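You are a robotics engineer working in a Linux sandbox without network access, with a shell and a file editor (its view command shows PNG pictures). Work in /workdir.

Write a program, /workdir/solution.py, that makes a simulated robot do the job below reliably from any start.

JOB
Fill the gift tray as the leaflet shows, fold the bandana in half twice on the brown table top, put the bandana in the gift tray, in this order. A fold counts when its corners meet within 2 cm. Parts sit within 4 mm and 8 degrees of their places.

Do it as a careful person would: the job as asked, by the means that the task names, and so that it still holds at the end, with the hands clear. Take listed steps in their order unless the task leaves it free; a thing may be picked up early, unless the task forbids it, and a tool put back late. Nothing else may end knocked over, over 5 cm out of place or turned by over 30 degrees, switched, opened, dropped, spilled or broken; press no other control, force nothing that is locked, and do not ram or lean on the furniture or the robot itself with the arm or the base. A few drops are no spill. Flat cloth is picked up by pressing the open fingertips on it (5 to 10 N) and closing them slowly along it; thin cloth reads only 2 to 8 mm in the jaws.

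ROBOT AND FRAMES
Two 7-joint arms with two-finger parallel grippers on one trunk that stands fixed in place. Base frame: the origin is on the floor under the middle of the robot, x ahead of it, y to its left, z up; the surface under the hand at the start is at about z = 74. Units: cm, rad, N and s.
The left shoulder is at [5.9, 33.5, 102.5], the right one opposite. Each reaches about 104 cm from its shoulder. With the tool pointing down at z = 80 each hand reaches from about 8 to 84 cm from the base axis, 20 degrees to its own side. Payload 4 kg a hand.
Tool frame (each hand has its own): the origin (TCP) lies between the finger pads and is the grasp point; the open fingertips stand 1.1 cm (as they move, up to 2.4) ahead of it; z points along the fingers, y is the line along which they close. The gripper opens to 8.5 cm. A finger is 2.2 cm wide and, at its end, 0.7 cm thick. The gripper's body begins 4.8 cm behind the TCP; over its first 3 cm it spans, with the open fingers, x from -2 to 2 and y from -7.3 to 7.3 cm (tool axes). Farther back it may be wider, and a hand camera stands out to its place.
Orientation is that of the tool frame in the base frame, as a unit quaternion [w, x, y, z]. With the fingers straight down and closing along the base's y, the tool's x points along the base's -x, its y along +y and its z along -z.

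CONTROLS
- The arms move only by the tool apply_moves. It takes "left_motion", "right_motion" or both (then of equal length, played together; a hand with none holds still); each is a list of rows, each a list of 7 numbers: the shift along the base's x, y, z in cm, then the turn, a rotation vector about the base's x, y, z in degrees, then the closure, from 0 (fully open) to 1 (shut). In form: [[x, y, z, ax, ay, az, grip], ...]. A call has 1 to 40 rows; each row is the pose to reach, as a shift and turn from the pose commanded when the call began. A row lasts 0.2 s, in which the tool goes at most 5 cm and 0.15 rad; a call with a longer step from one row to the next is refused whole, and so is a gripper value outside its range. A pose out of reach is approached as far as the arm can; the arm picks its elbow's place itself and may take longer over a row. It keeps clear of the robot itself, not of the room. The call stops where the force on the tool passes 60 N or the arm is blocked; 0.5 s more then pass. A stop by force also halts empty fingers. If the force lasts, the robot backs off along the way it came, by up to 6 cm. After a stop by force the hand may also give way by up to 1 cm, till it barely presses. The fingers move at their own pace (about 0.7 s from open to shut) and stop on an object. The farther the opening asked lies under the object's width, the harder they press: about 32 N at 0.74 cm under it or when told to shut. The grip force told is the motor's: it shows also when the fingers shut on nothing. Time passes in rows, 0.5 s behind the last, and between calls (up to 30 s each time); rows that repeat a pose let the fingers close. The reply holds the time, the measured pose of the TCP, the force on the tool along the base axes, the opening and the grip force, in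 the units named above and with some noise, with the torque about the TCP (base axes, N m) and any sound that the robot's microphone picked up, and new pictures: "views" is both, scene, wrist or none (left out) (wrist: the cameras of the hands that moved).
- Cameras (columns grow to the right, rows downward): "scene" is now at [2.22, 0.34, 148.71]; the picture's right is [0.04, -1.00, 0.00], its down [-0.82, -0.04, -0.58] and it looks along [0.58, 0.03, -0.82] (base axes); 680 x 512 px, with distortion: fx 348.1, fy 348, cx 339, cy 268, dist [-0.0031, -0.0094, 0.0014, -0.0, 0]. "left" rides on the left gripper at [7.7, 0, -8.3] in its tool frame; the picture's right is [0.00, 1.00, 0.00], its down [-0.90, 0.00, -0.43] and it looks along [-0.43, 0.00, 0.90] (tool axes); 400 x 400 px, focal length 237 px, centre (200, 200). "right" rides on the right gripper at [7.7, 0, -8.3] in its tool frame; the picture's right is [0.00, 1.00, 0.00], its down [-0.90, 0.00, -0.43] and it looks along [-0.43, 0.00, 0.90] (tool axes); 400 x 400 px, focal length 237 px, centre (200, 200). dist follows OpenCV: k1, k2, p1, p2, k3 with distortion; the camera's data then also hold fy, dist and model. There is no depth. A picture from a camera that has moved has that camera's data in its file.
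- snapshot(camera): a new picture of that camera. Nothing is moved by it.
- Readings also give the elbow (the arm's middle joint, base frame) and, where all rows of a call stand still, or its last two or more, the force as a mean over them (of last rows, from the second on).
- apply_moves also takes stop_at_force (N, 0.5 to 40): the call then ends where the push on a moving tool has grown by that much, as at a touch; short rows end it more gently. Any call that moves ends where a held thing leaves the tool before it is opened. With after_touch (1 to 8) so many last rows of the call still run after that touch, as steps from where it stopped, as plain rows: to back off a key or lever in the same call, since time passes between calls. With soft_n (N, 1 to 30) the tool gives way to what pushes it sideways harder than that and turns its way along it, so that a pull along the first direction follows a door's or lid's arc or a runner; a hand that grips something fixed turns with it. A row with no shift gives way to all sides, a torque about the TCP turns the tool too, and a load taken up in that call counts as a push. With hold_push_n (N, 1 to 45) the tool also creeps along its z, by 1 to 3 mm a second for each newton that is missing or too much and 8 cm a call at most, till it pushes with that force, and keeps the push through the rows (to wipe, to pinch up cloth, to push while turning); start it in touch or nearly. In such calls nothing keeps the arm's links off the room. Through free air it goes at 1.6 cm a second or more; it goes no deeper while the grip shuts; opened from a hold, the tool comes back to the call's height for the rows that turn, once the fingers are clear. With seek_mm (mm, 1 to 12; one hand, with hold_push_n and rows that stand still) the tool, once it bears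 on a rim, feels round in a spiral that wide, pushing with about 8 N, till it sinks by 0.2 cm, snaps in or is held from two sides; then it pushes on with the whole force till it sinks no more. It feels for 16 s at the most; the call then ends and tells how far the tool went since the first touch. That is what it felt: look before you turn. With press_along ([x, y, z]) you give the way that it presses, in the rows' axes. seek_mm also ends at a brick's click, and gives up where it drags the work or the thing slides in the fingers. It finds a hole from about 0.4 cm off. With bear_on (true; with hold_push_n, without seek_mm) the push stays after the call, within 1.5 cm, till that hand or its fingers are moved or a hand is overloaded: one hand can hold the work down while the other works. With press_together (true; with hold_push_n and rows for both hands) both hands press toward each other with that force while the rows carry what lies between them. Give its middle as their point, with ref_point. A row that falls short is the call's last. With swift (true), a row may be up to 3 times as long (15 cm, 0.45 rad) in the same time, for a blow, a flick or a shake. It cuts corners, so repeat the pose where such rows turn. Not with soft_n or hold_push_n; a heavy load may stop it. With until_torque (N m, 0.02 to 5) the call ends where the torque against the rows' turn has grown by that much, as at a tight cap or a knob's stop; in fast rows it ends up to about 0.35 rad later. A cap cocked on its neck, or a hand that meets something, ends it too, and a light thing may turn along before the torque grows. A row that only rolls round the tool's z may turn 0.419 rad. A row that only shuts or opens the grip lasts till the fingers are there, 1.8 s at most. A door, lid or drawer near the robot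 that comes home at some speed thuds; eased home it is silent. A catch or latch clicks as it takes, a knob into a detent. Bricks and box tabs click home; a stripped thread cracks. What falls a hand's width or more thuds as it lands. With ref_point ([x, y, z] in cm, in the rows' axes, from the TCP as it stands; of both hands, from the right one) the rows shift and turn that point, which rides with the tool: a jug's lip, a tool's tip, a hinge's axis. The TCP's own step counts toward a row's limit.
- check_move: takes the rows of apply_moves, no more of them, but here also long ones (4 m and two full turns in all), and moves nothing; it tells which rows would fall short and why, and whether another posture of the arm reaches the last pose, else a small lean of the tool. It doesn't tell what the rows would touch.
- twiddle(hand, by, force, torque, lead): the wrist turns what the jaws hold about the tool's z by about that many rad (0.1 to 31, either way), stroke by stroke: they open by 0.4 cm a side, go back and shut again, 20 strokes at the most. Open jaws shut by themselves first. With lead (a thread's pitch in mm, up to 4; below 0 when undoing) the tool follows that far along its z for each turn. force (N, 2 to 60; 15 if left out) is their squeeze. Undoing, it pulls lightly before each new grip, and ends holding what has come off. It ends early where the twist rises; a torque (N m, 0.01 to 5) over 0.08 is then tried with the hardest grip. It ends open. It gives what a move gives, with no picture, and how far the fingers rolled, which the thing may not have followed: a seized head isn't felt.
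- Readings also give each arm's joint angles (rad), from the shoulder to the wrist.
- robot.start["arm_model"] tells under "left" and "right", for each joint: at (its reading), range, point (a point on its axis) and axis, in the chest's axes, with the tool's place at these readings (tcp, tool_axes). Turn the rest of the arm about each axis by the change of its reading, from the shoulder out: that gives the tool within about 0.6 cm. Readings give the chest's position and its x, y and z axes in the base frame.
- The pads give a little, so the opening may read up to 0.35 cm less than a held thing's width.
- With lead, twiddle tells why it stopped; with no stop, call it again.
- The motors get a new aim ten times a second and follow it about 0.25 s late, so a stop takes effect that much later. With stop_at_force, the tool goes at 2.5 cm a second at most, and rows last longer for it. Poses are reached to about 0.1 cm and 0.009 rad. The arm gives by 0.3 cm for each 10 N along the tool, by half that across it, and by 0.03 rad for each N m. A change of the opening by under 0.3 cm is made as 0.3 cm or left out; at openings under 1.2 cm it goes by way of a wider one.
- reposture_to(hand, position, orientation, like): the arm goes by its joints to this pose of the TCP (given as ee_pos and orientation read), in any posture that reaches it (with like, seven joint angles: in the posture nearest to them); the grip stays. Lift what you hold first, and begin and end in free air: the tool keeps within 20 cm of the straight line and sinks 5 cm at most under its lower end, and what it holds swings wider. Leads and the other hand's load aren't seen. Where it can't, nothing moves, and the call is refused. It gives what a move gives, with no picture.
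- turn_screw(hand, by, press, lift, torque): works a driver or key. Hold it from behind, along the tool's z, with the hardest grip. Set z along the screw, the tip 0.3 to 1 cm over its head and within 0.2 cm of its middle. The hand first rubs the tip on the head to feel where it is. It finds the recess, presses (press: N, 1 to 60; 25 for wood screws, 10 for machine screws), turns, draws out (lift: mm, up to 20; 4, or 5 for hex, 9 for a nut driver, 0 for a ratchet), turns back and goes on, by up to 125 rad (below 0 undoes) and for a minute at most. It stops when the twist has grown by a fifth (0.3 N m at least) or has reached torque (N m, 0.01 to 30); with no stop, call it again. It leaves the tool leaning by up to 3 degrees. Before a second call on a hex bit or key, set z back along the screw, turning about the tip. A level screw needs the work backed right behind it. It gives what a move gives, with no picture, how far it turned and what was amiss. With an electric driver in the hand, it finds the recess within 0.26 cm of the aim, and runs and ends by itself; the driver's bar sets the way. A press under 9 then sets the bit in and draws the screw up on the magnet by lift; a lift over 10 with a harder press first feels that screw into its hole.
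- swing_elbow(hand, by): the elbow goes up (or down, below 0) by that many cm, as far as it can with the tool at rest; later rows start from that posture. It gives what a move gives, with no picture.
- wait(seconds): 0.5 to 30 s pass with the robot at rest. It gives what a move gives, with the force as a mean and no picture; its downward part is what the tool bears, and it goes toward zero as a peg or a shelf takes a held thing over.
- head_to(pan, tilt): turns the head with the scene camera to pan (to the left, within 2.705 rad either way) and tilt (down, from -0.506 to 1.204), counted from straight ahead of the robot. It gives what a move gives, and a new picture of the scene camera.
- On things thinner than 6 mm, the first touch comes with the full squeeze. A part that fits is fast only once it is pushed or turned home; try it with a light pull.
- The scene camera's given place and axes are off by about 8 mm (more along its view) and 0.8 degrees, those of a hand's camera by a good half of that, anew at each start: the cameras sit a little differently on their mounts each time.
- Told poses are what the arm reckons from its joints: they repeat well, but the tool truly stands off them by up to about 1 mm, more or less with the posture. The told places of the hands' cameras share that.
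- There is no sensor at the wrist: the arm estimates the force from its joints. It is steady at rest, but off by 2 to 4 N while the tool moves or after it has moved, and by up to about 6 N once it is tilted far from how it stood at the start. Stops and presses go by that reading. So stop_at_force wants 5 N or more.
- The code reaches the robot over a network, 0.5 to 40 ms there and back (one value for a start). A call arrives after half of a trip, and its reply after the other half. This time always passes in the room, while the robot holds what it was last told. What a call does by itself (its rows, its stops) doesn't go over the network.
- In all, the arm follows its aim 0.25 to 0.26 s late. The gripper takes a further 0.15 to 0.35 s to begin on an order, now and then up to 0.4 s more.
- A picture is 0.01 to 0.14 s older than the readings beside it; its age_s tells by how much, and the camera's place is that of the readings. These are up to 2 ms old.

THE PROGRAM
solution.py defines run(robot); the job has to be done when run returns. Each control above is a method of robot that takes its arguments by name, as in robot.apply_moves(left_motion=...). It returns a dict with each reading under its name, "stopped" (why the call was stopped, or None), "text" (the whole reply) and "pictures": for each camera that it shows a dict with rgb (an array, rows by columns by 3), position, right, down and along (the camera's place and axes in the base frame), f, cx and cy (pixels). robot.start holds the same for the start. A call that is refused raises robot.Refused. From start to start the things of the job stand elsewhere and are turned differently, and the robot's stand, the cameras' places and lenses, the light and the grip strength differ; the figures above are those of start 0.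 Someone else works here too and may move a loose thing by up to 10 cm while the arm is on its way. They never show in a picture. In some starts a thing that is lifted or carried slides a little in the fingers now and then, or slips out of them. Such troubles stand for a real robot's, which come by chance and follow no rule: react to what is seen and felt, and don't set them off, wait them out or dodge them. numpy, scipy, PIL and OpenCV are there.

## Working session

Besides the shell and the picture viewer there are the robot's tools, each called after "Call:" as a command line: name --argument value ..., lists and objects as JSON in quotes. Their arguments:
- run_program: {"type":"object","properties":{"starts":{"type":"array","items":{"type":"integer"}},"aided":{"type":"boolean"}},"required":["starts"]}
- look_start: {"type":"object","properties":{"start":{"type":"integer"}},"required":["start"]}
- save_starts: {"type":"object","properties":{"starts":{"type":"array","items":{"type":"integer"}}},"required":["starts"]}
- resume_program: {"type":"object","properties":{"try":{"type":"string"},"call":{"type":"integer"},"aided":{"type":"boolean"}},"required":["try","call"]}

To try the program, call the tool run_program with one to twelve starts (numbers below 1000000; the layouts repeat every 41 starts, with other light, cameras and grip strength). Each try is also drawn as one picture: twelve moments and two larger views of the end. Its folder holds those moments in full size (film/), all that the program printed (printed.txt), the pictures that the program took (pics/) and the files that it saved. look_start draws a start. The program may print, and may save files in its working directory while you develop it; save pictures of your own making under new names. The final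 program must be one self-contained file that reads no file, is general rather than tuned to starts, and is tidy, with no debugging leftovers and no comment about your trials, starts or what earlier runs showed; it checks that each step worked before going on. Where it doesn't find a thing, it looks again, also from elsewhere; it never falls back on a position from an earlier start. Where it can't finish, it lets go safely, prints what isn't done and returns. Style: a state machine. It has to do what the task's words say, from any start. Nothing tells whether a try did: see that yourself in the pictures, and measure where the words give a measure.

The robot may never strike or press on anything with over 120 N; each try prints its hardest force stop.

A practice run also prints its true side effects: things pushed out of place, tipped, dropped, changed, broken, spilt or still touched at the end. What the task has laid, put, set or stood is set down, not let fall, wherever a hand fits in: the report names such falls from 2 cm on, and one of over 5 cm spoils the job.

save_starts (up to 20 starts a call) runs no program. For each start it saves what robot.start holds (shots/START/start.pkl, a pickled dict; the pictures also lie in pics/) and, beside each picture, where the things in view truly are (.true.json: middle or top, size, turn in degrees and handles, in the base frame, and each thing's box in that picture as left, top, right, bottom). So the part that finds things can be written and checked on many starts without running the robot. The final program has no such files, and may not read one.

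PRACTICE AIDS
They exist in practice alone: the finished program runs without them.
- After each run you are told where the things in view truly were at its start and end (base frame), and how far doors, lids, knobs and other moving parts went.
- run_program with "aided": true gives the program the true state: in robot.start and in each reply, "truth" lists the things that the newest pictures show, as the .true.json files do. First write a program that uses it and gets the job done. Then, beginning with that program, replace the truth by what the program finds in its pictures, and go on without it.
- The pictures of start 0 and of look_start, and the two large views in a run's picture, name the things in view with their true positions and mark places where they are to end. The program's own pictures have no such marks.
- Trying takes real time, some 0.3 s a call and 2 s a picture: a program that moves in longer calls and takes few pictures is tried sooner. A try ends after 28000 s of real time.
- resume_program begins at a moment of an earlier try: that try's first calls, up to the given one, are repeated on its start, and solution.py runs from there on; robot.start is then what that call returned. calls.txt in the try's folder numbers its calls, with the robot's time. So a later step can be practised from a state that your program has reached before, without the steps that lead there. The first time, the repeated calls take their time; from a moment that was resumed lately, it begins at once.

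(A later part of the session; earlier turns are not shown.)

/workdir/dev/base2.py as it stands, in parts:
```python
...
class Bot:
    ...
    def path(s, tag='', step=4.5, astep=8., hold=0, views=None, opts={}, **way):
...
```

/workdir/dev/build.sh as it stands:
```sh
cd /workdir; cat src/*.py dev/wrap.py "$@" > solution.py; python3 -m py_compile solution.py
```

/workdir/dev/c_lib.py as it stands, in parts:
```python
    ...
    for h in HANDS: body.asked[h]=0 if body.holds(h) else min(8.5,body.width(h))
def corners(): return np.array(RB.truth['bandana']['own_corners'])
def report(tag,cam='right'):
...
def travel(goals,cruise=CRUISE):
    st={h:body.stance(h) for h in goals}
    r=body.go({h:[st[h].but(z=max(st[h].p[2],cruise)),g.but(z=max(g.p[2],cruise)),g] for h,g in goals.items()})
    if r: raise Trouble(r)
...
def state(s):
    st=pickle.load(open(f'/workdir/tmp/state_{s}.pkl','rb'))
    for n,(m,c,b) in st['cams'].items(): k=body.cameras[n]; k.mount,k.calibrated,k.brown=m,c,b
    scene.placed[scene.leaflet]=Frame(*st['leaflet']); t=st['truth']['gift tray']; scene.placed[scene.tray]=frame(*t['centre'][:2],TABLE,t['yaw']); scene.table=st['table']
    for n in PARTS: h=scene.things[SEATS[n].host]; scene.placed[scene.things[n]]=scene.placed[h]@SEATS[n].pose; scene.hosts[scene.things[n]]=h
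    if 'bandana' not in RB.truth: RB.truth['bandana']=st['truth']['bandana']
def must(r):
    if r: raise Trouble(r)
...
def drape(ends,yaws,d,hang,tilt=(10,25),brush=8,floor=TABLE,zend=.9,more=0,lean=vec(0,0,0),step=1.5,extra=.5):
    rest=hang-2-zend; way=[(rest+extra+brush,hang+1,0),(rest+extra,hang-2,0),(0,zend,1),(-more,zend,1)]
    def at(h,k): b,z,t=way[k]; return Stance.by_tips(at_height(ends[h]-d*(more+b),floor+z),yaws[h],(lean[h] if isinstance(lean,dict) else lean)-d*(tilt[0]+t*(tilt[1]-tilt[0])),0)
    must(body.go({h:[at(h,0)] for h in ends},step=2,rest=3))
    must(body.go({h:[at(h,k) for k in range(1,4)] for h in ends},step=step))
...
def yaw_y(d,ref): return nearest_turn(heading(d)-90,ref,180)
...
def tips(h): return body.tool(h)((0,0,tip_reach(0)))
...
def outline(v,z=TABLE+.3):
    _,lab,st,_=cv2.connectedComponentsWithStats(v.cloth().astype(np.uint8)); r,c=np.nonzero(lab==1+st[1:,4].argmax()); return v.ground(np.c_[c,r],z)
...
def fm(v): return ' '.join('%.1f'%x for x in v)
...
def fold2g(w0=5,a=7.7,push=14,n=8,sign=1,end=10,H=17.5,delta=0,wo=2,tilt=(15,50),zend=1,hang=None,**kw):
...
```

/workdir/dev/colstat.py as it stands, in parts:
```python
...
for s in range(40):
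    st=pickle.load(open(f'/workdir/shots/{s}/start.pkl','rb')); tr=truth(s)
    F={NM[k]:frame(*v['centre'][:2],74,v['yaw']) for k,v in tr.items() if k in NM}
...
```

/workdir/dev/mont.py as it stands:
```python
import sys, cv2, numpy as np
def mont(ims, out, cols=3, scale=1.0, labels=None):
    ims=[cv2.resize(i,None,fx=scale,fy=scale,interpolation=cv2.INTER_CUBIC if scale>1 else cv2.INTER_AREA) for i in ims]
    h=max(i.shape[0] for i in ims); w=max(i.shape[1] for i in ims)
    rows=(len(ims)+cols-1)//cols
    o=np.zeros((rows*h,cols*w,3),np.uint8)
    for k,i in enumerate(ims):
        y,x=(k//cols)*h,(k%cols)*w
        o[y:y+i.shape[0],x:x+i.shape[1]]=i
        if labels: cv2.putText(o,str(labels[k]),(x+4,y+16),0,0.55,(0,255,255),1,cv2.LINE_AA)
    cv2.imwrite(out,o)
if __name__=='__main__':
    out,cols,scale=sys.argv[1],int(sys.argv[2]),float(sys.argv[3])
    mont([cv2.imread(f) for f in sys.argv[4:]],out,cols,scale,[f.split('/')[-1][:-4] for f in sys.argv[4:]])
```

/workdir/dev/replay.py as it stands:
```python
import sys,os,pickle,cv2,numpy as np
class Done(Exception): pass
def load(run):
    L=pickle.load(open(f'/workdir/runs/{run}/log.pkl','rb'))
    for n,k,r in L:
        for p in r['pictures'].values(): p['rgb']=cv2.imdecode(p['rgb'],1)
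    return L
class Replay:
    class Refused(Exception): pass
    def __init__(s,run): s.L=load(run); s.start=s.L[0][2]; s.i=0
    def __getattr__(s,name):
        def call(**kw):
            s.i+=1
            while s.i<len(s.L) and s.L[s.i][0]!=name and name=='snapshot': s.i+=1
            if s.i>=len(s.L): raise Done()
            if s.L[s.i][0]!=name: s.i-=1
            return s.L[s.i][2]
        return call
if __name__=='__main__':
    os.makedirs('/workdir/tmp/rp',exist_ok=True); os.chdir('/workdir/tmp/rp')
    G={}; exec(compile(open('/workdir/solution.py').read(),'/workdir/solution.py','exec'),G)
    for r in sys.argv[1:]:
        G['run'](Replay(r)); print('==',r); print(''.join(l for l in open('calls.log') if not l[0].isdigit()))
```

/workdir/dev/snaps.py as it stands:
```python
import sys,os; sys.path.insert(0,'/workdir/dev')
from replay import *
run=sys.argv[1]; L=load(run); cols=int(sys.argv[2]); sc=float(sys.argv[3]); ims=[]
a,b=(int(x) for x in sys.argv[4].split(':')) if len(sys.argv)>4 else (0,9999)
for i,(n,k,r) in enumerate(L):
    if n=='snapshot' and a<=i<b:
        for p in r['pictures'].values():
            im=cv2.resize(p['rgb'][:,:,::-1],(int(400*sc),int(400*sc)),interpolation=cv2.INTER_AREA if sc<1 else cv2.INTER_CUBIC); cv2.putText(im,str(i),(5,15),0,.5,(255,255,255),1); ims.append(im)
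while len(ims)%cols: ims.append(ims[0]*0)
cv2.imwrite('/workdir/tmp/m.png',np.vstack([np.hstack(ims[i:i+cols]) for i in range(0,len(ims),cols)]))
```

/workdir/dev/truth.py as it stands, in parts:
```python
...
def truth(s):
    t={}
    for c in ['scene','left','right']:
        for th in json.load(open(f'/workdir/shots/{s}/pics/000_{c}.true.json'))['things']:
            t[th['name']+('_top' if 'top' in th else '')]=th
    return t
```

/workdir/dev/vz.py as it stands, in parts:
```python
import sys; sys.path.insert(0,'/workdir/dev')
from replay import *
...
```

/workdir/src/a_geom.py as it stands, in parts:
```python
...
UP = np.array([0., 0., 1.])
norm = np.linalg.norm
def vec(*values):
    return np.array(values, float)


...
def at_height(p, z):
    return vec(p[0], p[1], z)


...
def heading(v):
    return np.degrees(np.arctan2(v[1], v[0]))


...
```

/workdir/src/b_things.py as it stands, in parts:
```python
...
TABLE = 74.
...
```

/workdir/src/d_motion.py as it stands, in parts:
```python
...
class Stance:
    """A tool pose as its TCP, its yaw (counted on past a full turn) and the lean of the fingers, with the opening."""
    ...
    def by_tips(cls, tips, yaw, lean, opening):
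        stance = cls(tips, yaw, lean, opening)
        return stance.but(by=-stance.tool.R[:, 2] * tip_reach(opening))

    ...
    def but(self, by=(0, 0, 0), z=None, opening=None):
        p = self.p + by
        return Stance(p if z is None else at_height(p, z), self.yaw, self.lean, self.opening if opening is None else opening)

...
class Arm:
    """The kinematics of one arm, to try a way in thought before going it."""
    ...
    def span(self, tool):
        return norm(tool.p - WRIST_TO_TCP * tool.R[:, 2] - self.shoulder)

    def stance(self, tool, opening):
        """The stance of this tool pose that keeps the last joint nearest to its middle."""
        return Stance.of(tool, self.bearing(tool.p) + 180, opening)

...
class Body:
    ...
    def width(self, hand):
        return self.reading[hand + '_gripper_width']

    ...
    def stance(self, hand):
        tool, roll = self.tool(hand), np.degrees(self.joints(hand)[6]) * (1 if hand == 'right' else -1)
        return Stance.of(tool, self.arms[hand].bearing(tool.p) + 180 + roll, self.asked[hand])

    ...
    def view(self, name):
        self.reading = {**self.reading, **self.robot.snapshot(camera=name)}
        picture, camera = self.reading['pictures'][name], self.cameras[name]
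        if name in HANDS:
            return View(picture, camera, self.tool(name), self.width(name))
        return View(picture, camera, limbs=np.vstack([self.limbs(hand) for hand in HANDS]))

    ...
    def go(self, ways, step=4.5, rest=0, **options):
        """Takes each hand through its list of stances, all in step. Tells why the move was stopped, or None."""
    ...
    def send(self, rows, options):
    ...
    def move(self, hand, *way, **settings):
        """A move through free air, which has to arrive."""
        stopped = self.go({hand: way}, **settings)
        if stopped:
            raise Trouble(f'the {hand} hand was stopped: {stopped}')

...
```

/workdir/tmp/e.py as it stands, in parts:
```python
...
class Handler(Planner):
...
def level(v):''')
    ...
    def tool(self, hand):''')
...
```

Call:
resume_program --try "019_start3" --call 209 --aided true

```text
start 3: the program ran to its end; ended at 400 s after 12 calls; force stops 0; side effects: none; picture: runs/040_start3/film.png
truly, at the start (base frame, cm): gift tray middle [53.8, -55.0, 75.5], turned 113.0 degrees; divider bar middle [66.0, -17.8, 75.8], turned -89.0 degrees; velvet insert middle [73.2, -14.7, 77.3], turned 86.0 degrees; yellow miniature middle [43.3, -34.6, 76.5], turned -137.0 degrees; green miniature middle [50.1, -20.1, 76.5], turned -103.0 degrees; blue miniature middle [50.8, -27.3, 76.5], turned -113.0 degrees; pink miniature middle [54.1, -16.8, 76.5], turned 137.0 degrees; hand cream pot middle [56.7, -23.3, 75.6], turned 67.0 degrees; gold scarf ring middle [56.0, -31.5, 74.7], turned -102.0 degrees; silver scarf ring middle [60.9, -17.7, 74.7], turned 17.0 degrees; bandana middle [53.4, 17.0, 74.2], its own corners [[33.7, 28.6, 74.2], [41.2, -2.3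, 74.1], [73.1, 4.5, 74.3], [65.8, 36.7, 74.1]], 94% lying open; brown table top top [70.5, -13.0, 74.0], turned -90.0 degrees; gift tray top [57.3, -53.5, 74.4], turned 113.0 degrees
truly, at the end (base frame, cm): gift tray middle [53.5, -55.5, 75.5], turned 113.0 degrees; divider bar middle [47.3, -58.1, 76.2], turned -67.0 degrees; velvet insert middle [43.5, -59.6, 77.7], turned 113.0 degrees; bandana middle [49.4, 2.3, 75.4], its own corners [[46.7, 17.0, 74.1], [49.1, 0.9, 74.2], [58.4, 7.0, 74.1], [58.3, 6.9, 75.7]], 32% lying open; brown table top top [70.5, -13.0, 74.0], turned -90.0 degrees; gift tray top [57.0, -54.0, 74.4], turned 113.0 degrees
ok
! job state(3);fold2g(w0=4,more=6,end=16)
! pinch 15.3 14.9 15.7 15.1 e 1.0 1.0 0.1 0.6 w 0.29
! hang 25.5 al 2.6 12.6 -12.9 -2.3 sd -3.6 2.0 3.7 -2.0 z 1.0 -0.5 -0.7 0.2 top 92.0 w 0.23
! fold2 16.3 al 0.9 7.1 -9.0 1.0 sd -5.3 4.0 6.5 -5.2 z -0.4 -0.3 -0.4 1.2 top 78.2 w
```

```bash
cd /workdir && for i in 38 39 40; do python3 dev/snaps.py 0${i}_start3 4 .7; cp tmp/m.png tmp/m$i.png; done; python3 dev/mont.py tmp/m.png 1 1 tmp/m38.png tmp/m39.png tmp/m40.png
```

```text
(no output)
```

View /workdir/tmp/m.png

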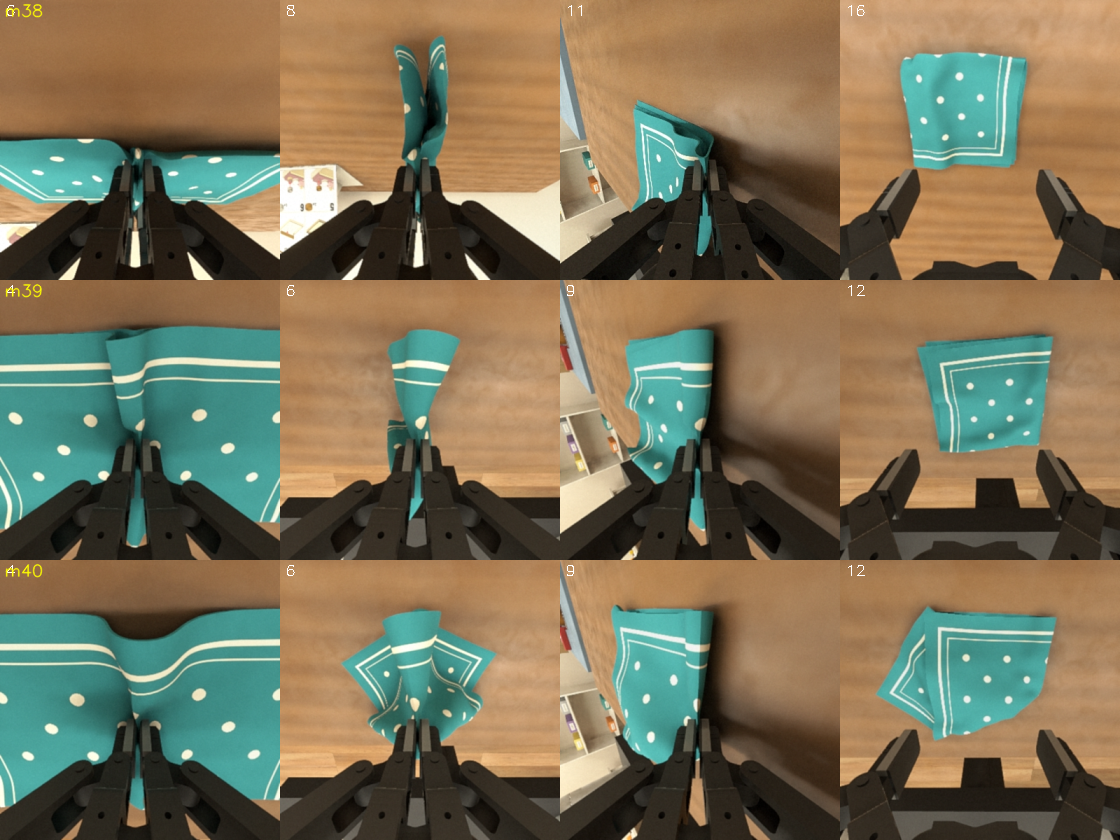

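```bash
cd /workdir && cat >> dev/c_lib.py <<'EOF'
def relay(inn=3,out=1.2,t0=None,push=10,tilt=(10,10),zend=1,d=vec(0,-1,0),at=vec(50,-3,0),wo=2.5,sym=0,n=7,zin=.4):
    global ORDER
    ORDER=[2,1,0,3]; h='right'; e=np.cross(d,UP); Y=yaw_y(d,180); w0=inn+out
    body.move(h,Stance(at_height(at+(0,0,0),88),Y)); v=body.view(h); o=outline(v,TABLE+1.2); mid=(np.percentile(o@e,2)+np.percentile(o@e,98))/2
    back=np.percentile((o@d)[np.abs(o@e-mid)<2],99.5); c=corners()[ORDER]; q0=c-c.mean(0); L=back-c.mean(0)@d-inn
    pin=at_height(d*(back-inn)+e*mid,TABLE+zin)
    def st(w):
        t=t0 if t0 is not None else np.degrees(np.arcsin(min(.35/(w+.35),.35)))
        s=Stance.by_tips(pin,Y,-d*t,w); y=s.tool.R[:,1]*np.sign(s.tool.R[:,1]@d)
        return s.but(by=y*(w+sym*(w0-w))/2)
    travel({h:st(w0).but(by=3*UP)},85); body.move(h,st(w0).but(by=.6*UP))
    rows=[st(w0)]*3+[st(w0*(1-t)) for t in np.linspace(0,1,n+1)[1:]]; dz=body.stance(h).p[2]-rows[0].p[2]
    body.send({h:[r.but(by=dz*UP) for r in rows+rows[-1:]*2]},dict(hold_push_n=push)); body.view(h); w1=body.width(h); t=tips(h); ln=body.stance(h).lean
    must(body.go({h:[Stance.by_tips(at_height(t-d*L*(1-np.cos(a)),TABLE+.5+(L+1.5)*np.sin(a)),Y,ln,0) for a in np.radians([15,30,45,60,75,90])]},step=2,rest=2)); body.view(h); w2=body.width(h); z=corners()[ORDER][:,2]
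    drape({h:at-d*(inn-1)},{h:Y},d,L+1,tilt=tilt,zend=zend,brush=6)
    must(body.go({h:[body.stance(h).but(opening=wo,by=UP*wo/2*abs(body.tool(h).R[2,1]))]}))
    body.move(h,body.stance(h).but(by=-4*body.tool(h).R[:,2]),Stance(at_height(at-d*7,90),Y)); body.view(h); c=corners()[ORDER]; q=c-c.mean(0)
    print('! L %.1f w'%(L+inn),w1,w2,'z',fm(z-z.mean()),'max %.1f'%norm(c[:,None]-c[None],axis=2).max(),'al',fm(q@d),'sd',fm(q@e),'top',RB.truth['bandana']['top_z'])
EOF
sh dev/build.sh dev/c_lib.py; cat > tmp/queue.txt <<'EOF'
state(3);relay();relay()
state(3);relay(inn=5.5);relay(inn=5.5)
EOF
```

```text
(no output)
```

Call:
resume_program --try "039_start3" --call 221 --aided true

```text
start 3: the program ran to its end; ended at 439 s after 26 calls; force stops 0; side effects: none; picture: runs/041_start3/film.png
truly, at the start (base frame, cm): gift tray middle [53.8, -55.0, 75.5], turned 113.0 degrees; divider bar middle [66.0, -17.8, 75.8], turned -89.0 degrees; velvet insert middle [73.2, -14.7, 77.3], turned 86.0 degrees; yellow miniature middle [43.3, -34.6, 76.5], turned -137.0 degrees; green miniature middle [50.1, -20.1, 76.5], turned -103.0 degrees; blue miniature middle [50.8, -27.3, 76.5], turned -113.0 degrees; pink miniature middle [54.1, -16.8, 76.5], turned 137.0 degrees; hand cream pot middle [56.7, -23.3, 75.6], turned 67.0 degrees; gold scarf ring middle [56.0, -31.5, 74.7], turned -102.0 degrees; silver scarf ring middle [60.9, -17.7, 74.7], turned 17.0 degrees; bandana middle [53.4, 17.0, 74.2], its own corners [[33.7, 28.6, 74.2], [41.2, -2.3, 74.1], [73.1, 4.5, 74.3], [65.8, 36.7, 74.1]], 94% lying open; brown table top top [70.5, -13.0, 74.0], turned -90.0 degrees; gift tray top [57.3, -53.5, 74.4], turned 113.0 degrees
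truly, at the end (base frame, cm): gift tray middle [53.5, -55.5, 75.5], turned 113.0 degrees; bandana middle [50.3, 4.8, 74.5], its own corners [[57.5, 14.0, 74.2], [57.8, 13.9, 74.1], [58.0, 12.8, 74.1], [58.1, 11.6, 74.7]], 26% lying open; brown table top top [70.5, -13.0, 74.0], turned -90.0 degrees
ok
! job state(3);relay();relay()
! L 17.2 w 0.88 0.88 z -0.2 -0.2 -0.2 0.5 max 3.5 al 1.3 -0.9 -1.1 0.6 sd 1.8 -0.6 -0.5 -0.8 top 77.7
! L 16.7 w 0.31 0.29 z -0.3 -0.5 -0.5 1.4 max 2.5 al 0.3 -0.8 -0.9 1.5 sd -0.1 0.1 0.4 -0.2 top 77.7
```

Call:
resume_program --try "039_start3" --call 221 --aided true

```text
start 3: the program ran to its end; ended at 437 s after 26 calls; force stops 0; side effects: none; picture: runs/042_start3/film.png
truly, at the start (base frame, cm): gift tray middle [53.8, -55.0, 75.5], turned 113.0 degrees; divider bar middle [66.0, -17.8, 75.8], turned -89.0 degrees; velvet insert middle [73.2, -14.7, 77.3], turned 86.0 degrees; yellow miniature middle [43.3, -34.6, 76.5], turned -137.0 degrees; green miniature middle [50.1, -20.1, 76.5], turned -103.0 degrees; blue miniature middle [50.8, -27.3, 76.5], turned -113.0 degrees; pink miniature middle [54.1, -16.8, 76.5], turned 137.0 degrees; hand cream pot middle [56.7, -23.3, 75.6], turned 67.0 degrees; gold scarf ring middle [56.0, -31.5, 74.7], turned -102.0 degrees; silver scarf ring middle [60.9, -17.7, 74.7], turned 17.0 degrees; bandana middle [53.4, 17.0, 74.2], its own corners [[33.7, 28.6, 74.2], [41.2, -2.3, 74.1], [73.1, 4.5, 74.3], [65.8, 36.7, 74.1]], 94% lying open; brown table top top [70.5, -13.0, 74.0], turned -90.0 degrees; gift tray top [57.3, -53.5, 74.4], turned 113.0 degrees
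truly, at the end (base frame, cm): gift tray middle [53.5, -55.5, 75.5], turned 113.0 degrees; bandana middle [49.7, 4.9, 74.4], its own corners [[56.2, 14.2, 74.3], [56.8, 14.2, 74.1], [57.3, 13.6, 74.1], [56.5, 12.7, 74.7]], 26% lying open; brown table top top [70.5, -13.0, 74.0], turned -90.0 degrees
ok
! job state(3);relay(inn=5.5);relay(inn=5.5)
! L 17.2 w 0.83 0.81 z -1.0 -0.6 0.0 1.5 max 1.7 al -0.5 -0.3 -0.2 1.0 sd 0.4 -0.2 -0.2 -0.1 top 76.5
! L 16.4 w 0.73 0.6 z -0.4 -0.3 -0.4 1.2 max 1.6 al 0.1 -0.5 -0.5 1.0 sd -0.6 -0.1 0.5 0.2 top 76.4
```

```bash
cd /workdir && for i in 41 42; do python3 dev/snaps.py 0${i}_start3 8 .45; cp tmp/m.png tmp/m$i.png; done; python3 dev/mont.py tmp/m.png 1 1 tmp/m41.png tmp/m42.png
```

```text
(no output)
```

View /workdir/tmp/m.png

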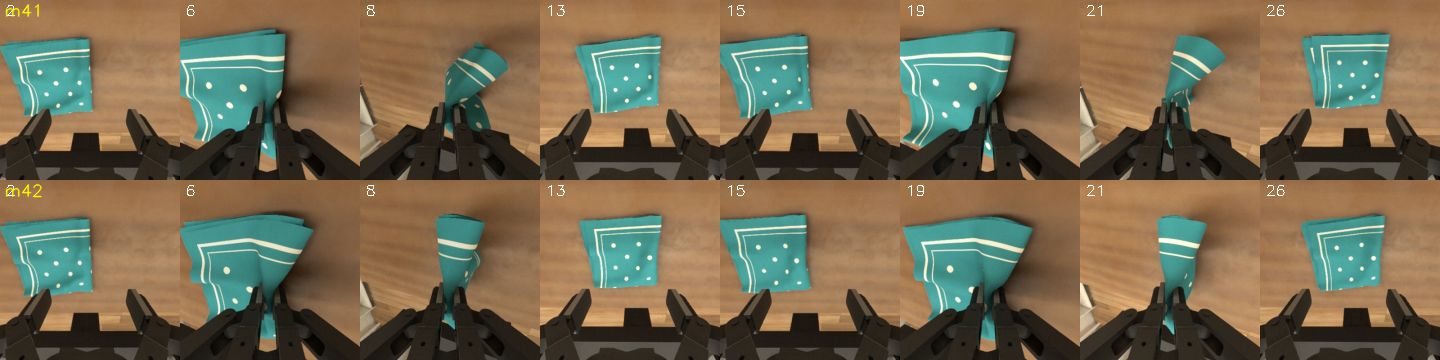

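```bash
cd /workdir && cat > tmp/queue.txt <<'EOF'
state(3);fold2g(w0=5.5,a=5);relay(inn=6.5,tilt=(0,0))
state(3);fold2g(w0=6.5,a=6.5,push=22);relay(inn=6.5,tilt=(0,0))
EOF
```

```text
(no output)
```

Call:
resume_program --try "019_start3" --call 209 --aided true

```text
start 3: the program ran to its end; ended at 418 s after 25 calls; force stops 0; side effects: none; picture: runs/043_start3/film.png
truly, at the start (base frame, cm): gift tray middle [53.8, -55.0, 75.5], turned 113.0 degrees; divider bar middle [66.0, -17.8, 75.8], turned -89.0 degrees; velvet insert middle [73.2, -14.7, 77.3], turned 86.0 degrees; yellow miniature middle [43.3, -34.6, 76.5], turned -137.0 degrees; green miniature middle [50.1, -20.1, 76.5], turned -103.0 degrees; blue miniature middle [50.8, -27.3, 76.5], turned -113.0 degrees; pink miniature middle [54.1, -16.8, 76.5], turned 137.0 degrees; hand cream pot middle [56.7, -23.3, 75.6], turned 67.0 degrees; gold scarf ring middle [56.0, -31.5, 74.7], turned -102.0 degrees; silver scarf ring middle [60.9, -17.7, 74.7], turned 17.0 degrees; bandana middle [53.4, 17.0, 74.2], its own corners [[33.7, 28.6, 74.2], [41.2, -2.3, 74.1], [73.1, 4.5, 74.3], [65.8, 36.7, 74.1]], 94% lying open; brown table top top [70.5, -13.0, 74.0], turned -90.0 degrees; gift tray top [57.3, -53.5, 74.4], turned 113.0 degrees
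truly, at the end (base frame, cm): gift tray middle [53.5, -55.5, 75.5], turned 113.0 degrees; bandana middle [50.0, 5.5, 75.2], its own corners [[60.2, 12.2, 74.1], [56.9, 12.6, 74.1], [57.6, 11.8, 74.1], [59.1, 11.2, 74.5]], 23% lying open; brown table top top [70.5, -13.0, 74.0], turned -90.0 degrees
ok
! job state(3);fold2g(w0=5.5,a=5);relay(inn=6.5,tilt=(0,0))
! pinch 13.9 13.6 14.9 13.7 e 1.8 1.7 0.6 1.3 w 0.47
! hang 5.6 al 2.3 0.7 0.0 -3.0 sd 1.0 1.0 -2.1 -0.0 z -0.6 -0.9 0.5 1.1 top 93.6 w 0.29
! fold2 3.9 al -0.0 -0.8 0.0 0.8 sd 1.4 1.4 -2.4 -0.5 top 77.9 w
! L 15.6 w 0.81 0.68 z -0.8 -0.8 0.2 1.6 max 3.3 al 0.1 -0.7 -0.2 0.8 sd 0.8 1.5 -1.8 -0.7 top 78.6
```

Call:
resume_program --try "019_start3" --call 209 --aided true

```text
start 3: the program ran to its end; ended at 389 s after 5 calls; force stops 0; side effects: bandana is still touched; picture: runs/044_start3/film.png
truly, at the start (base frame, cm): gift tray middle [53.8, -55.0, 75.5], turned 113.0 degrees; divider bar middle [66.0, -17.8, 75.8], turned -89.0 degrees; velvet insert middle [73.2, -14.7, 77.3], turned 86.0 degrees; yellow miniature middle [43.3, -34.6, 76.5], turned -137.0 degrees; green miniature middle [50.1, -20.1, 76.5], turned -103.0 degrees; blue miniature middle [50.8, -27.3, 76.5], turned -113.0 degrees; pink miniature middle [54.1, -16.8, 76.5], turned 137.0 degrees; hand cream pot middle [56.7, -23.3, 75.6], turned 67.0 degrees; gold scarf ring middle [56.0, -31.5, 74.7], turned -102.0 degrees; silver scarf ring middle [60.9, -17.7, 74.7], turned 17.0 degrees; bandana middle [53.4, 17.0, 74.2], its own corners [[33.7, 28.6, 74.2], [41.2, -2.3, 74.1], [73.1, 4.5, 74.3], [65.8, 36.7, 74.1]], 94% lying open; brown table top top [70.5, -13.0, 74.0], turned -90.0 degrees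; gift tray top [57.3, -53.5, 74.4], turned 113.0 degrees
truly, at the end (base frame, cm): gift tray middle [53.5, -55.5, 75.5], turned 113.0 degrees; velvet insert middle [43.5, -59.6, 77.7], turned 113.0 degrees; yellow miniature middle [46.6, -67.2, 79.1], turned 113.0 degrees; bandana middle [49.7, 8.1, 83.6], its own corners [[55.1, 10.5, 74.1], [56.7, 8.3, 75.8], [57.9, 7.3, 76.5], [56.7, 10.9, 76.0]], 7% lying open; brown table top top [70.5, -13.0, 74.0], turned -90.0 degrees
<run_path>.Trouble: the arm fell short
! job state(3);fold2g(w0=6.5,a=6.5,push=22);relay(inn=6.5,tilt=(0,0))
! pinch 14.0 13.6 14.2 13.7 e 1.1 1.1 0.7 1.2 w 0.65
```

```bash
cd /workdir && for i in 43 44; do python3 dev/snaps.py 0${i}_start3 8 .45; cp tmp/m.png tmp/m$i.png; done; python3 dev/mont.py tmp/m.png 1 1 tmp/m43.png tmp/m44.png
```

```text
(no output)
```

View /workdir/tmp/m.png

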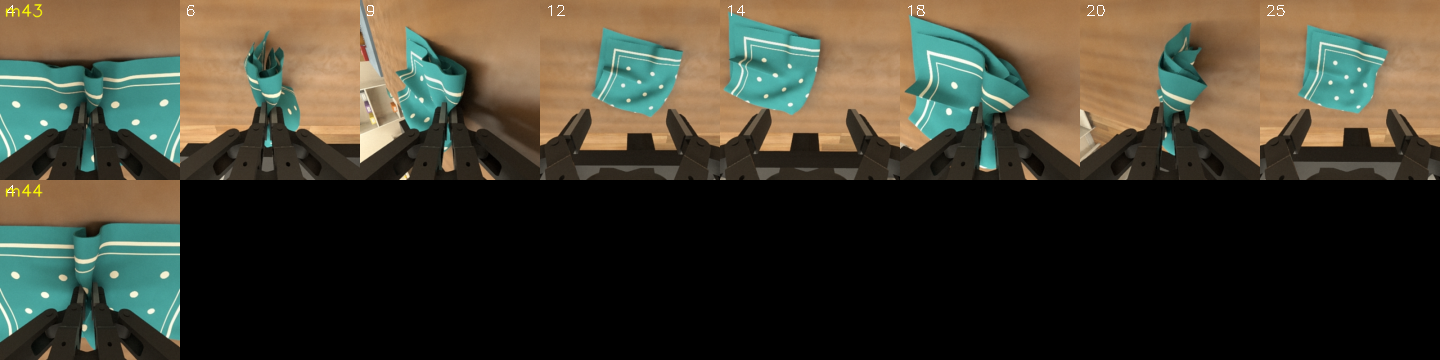

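```bash
cd /workdir && cat dev/truth.py dev/vz.py dev/replay.py; cat > tmp/reach.py <<'EOF'
import sys,glob,json,pickle; sys.path.insert(0,'/workdir/dev')
exec(''.join(open(f).read() for f in sorted(glob.glob('/workdir/src/*.py'))))
np.set_printoptions(precision=0,suppress=True)
for s in range(40):
    st=pickle.load(open(f'/workdir/shots/{s}/start.pkl','rb')); T=json.load(open(glob.glob(f'/workdir/shots/{s}/pics/*scene*.true.json')[0]))
    T=T if isinstance(T,list) else T['things']
    b=[t for t in T if t['name']=='bandana'][0]; c=np.array(b['own_corners']); tb=[t for t in T if 'table' in t['name']][0]
    E=(tb.get('top') or tb.get('centre'))[0]-36.5
    Lm,Rm=(c[0]+c[3])/2,(c[1]+c[2])/2; e=level(Lm-Rm); f=np.cross(e,UP); A=Arm(st,'right'); p=at_height(Rm+5*e,74)
    sp=[A.span(Stance.by_tips(p,90+heading(f),e*l,4).tool) for l in (0,15,30,45)]
    tr=[t for t in T if t['name']=='gift tray' and 'centre' in t][0]; lf=[t for t in T if t['name']=='leaflet'][0]
    py=max(t['centre'][1]+(10 if t['name'] in('divider bar','velvet insert') else 2) for t in T if 'centre' in t and t['name'] not in('bandana','leaflet','gift tray') and 'table' not in t['name'])
    print(s,'E%.0f'%E,'c',c.mean(0)[:2],'yaw%.0f'%heading(f),'minx%.0f'%c[:,0].min(),'span',np.array(sp),'tray',np.array(tr['centre'][:2]),'%.0f'%tr['yaw'],'leaf',np.array(lf['centre'][:2]),'parts y%.0f'%py)
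EOF
python3 tmp/reach.py
```

```text
import json, glob, numpy as np
def truth(s):
    t={}
    for c in ['scene','left','right']:
        for th in json.load(open(f'/workdir/shots/{s}/pics/000_{c}.true.json'))['things']:
            t[th['name']+('_top' if 'top' in th else '')]=th
    return t
import sys; sys.path.insert(0,'/workdir/dev')
from replay import *
from mont import mont
exec(open('/workdir/solution.py').read())
CC=dict(brown=(30,60,100),gold=(0,200,255),green=(0,200,0),teal=(180,180,0),blue=(255,60,0),red=(60,0,200),pale=(255,255,255),black=(50,50,50))
def classes(v):
    im=np.full(v.rgb.shape,(128,0,128),np.uint8)
    for k,c in CC.items(): im[v.colour[k]]=c
    return im
def views(run,cam='right',camera=None):
    camera=camera or Camera(); out=[]
    for i,(n,k,r) in enumerate(load(run)):
        if n=='snapshot' and cam in r['pictures']:
            if cam=='scene': v=View(r['pictures'][cam],camera)
            else:
                r={**last,**r}; w,x,y,z=r[cam+'_orientation']; v=View(r['pictures'][cam],camera,Frame(r[cam+'_ee_pos'],Rotation.from_quat([x,y,z,w]).as_matrix()),r[cam+'_gripper_width'])
            v.i=i; v.raw=r['pictures'][cam]['rgb'][:,:,::-1].copy(); v.truth=r.get('truth'); out.append(v)
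        elif 'left_ee_pos' in r: last=r
    return out
import sys,os,pickle,cv2,numpy as np
class Done(Exception): pass
def load(run):
    L=pickle.load(open(f'/workdir/runs/{run}/log.pkl','rb'))
    for n,k,r in L:
        for p in r['pictures'].values(): p['rgb']=cv2.imdecode(p['rgb'],1)
    return L
class Replay:
    class Refused(Exception): pass
    def __init__(s,run): s.L=load(run); s.start=s.L[0][2]; s.i=0
    def __getattr__(s,name):
        def call(**kw):
            s.i+=1
            while s.i<len(s.L) and s.L[s.i][0]!=name and name=='snapshot': s.i+=1
            if s.i>=len(s.L): raise Done()
            if s.L[s.i][0]!=name: s.i-=1
            return s.L[s.i][2]
        return call
if __name__=='__main__':
    os.makedirs('/workdir/tmp/rp',exist_ok=True); os.chdir('/workdir/tmp/rp')
    G={}; exec(compile(open('/workdir/solution.py').read(),'/workdir/solution.py','exec'),G)
    for r in sys.argv[1:]:
        G['run'](Replay(r)); print('==',r); print(''.join(l for l in open('calls.log') if not l[0].isdigit()))Traceback (most recent call last):
  File "/workdir/tmp/reach.py", line 11, in <module>
    tr=[t for t in T if t['name']=='gift tray' and 'centre' in t][0]; lf=[t for t in T if t['name']=='leaflet'][0]
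                                                                         ~~~~~~~~~~~~~~~~~~~~~~~~~~~~~~~~~~~~~~^^^
IndexError: list index out of range
```

```bash
cd /workdir && sed -i "s/; lf=\[t for t in T if t\['name'\]=='leaflet'\]\[0\]/; lf=([t for t in T if t['name']=='leaflet']+[dict(centre=[0,0])])[0]/; s/tr=\[t for t in T if t\['name'\]=='gift tray' and 'centre' in t\]\[0\]/tr=([t for t in T if t['name']=='gift tray' and 'centre' in t]+[dict(centre=[0,0],yaw=0)])[0]/" tmp/reach.py; python3 tmp/reach.py | sed 's/\.\]/]/g; s/\. / /g'
```

```text
0 E34 c [56 33] yaw4 minx39 span [75 70 65 62] tray [ 55 -31] 78 leaf [0 0] parts y11
1 E34 c [56 23] yaw6 minx38 span [69 64 61 59] tray [ 57 -46] 7 leaf [ 87 -44] parts y2
2 E39 c [62 34] yaw21 minx41 span [83 80 78 78] tray [ 58 -39] 36 leaf [0 0] parts y8
3 E34 c [53 17] yaw13 minx34 span [64 61 59 58] tray [ 54 -55] 113 leaf [0 0] parts y-5
4 E29 c [53 28] yaw3 minx36 span [69 63 59 56] tray [ 54 -40] -77 leaf [0 0] parts y8
5 E39 c [63 32] yaw-3 minx46 span [78 72 67 63] tray [ 58 -39] -174 leaf [0 0] parts y12
6 E34 c [55 29] yaw11 minx36 span [73 68 65 63] tray [ 47 -37] -1 leaf [0 0] parts y9
7 E44 c [62 27] yaw4 minx44 span [76 71 67 65] tray [ 72 -43] -87 leaf [0 0] parts y5
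8 E34 c [60 23] yaw16 minx39 span [73 70 68 67] tray [ 58 -49] 6 leaf [ 86 -37] parts y2
9 E29 c [54 23] yaw20 minx33 span [70 67 65 65] tray [ 52 -42] 81 leaf [0 0] parts y2
10 E44 c [68 30] yaw-15 minx48 span [79 72 66 61] tray [ 60 -48] 161 leaf [0 0] parts y3
11 E34 c [58 29] yaw-10 minx39 span [72 65 59 54] tray [ 59 -44] -61 leaf [ 93 -19] parts y4
12 E34 c [55 29] yaw4 minx38 span [72 66 62 59] tray [ 58 -38] -55 leaf [ 90 -24] parts y18
13 E34 c [58 31] yaw8 minx40 span [76 71 67 65] tray [ 53 -39] 172 leaf [ 85 -33] parts y12
14 E49 c [72 19] yaw-1 minx55 span [78 73 70 68] tray [ 70 -54] 91 leaf [0 0] parts y-2
15 E34 c [54 26] yaw3 minx37 span [69 63 59 56] tray [ 62 -49] -25 leaf [0 0] parts y6
16 E44 c [64 16] yaw-3 minx46 span [69 64 60 58] tray [ 68 -52] 162 leaf [0 0] parts y-1
17 E44 c [63 13] yaw7 minx44 span [68 65 63 62] tray [ 71 -57] -89 leaf [0 0] parts y-8
18 E34 c [54 12] yaw0 minx37 span [59 54 51 50] tray [ 56 -56] -116 leaf [0 0] parts y-7
19 E34 c [60 24] yaw5 minx42 span [72 68 64 62] tray [ 61 -50] 160 leaf [0 0] parts y1
20 E29 c [51 31] yaw14 minx31 span [72 68 64 62] tray [ 51 -42] 1 leaf [0 0] parts y5
21 E39 c [60 14] yaw4 minx42 span [66 62 59 58] tray [ 61 -56] -19 leaf [0 0] parts y4
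22 E39 c [63 20] yaw-18 minx43 span [69 62 55 51] tray [ 55 -49] -91 leaf [ 93 -47] parts y-6
23 E29 c [50 20] yaw-0 minx34 span [62 56 51 49] tray [ 53 -51] -112 leaf [ 86 -44] parts y-2
24 E44 c [69 33] yaw8 minx51 span [85 81 78 76] tray [ 66 -37] -18 leaf [0 0] parts y12
25 E49 c [70 19] yaw5 minx52 span [77 74 71 70] tray [ 72 -51] -75 leaf [0 0] parts y-4
26 E39 c [61 20] yaw17 minx40 span [72 70 68 68] tray [ 64 -50] 10 leaf [0 0] parts y-5
27 E39 c [63 15] yaw2 minx46 span [69 65 62 60] tray [ 64 -61] 166 leaf [0 0] parts y-10
28 E34 c [54 12] yaw4 minx36 span [60 56 53 52] tray [ 61 -59] 15 leaf [0 0] parts y-10
29 E44 c [64 18] yaw12 minx44 span [73 70 68 68] tray [ 70 -56] -68 leaf [0 0] parts y-2
30 E34 c [58 19] yaw16 minx38 span [70 67 65 65] tray [ 54 -52] -103 leaf [0 0] parts y-4
31 E29 c [50 29] yaw4 minx32 span [68 62 57 54] tray [ 55 -30] 80 leaf [0 0] parts y20
32 E39 c [61 23] yaw18 minx40 span [74 72 70 70] tray [ 65 -45] -168 leaf [0 0] parts y2
33 E39 c [57 22] yaw5 minx39 span [69 64 60 58] tray [ 66 -54] 138 leaf [0 0] parts y-0
34 E34 c [55 19] yaw7 minx36 span [65 61 58 56] tray [ 56 -54] -54 leaf [0 0] parts y3
35 E29 c [52 17] yaw13 minx32 span [63 59 57 56] tray [ 49 -46] -88 leaf [ 85 -47] parts y-7
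36 E29 c [51 26] yaw-2 minx34 span [66 59 54 50] tray [ 56 -39] -1 leaf [ 87 -34] parts y7
37 E34 c [55 13] yaw-1 minx38 span [60 55 52 50] tray [ 54 -58] -106 leaf [0 0] parts y-9
38 E34 c [57 27] yaw3 minx40 span [72 66 62 59] tray [ 50 -47] -162 leaf [ 86 -23] parts y6
39 E34 c [58 28] yaw9 minx39 span [74 69 66 64] tray [ 58 -42] 151 leaf [ 87 -37] parts y8
```

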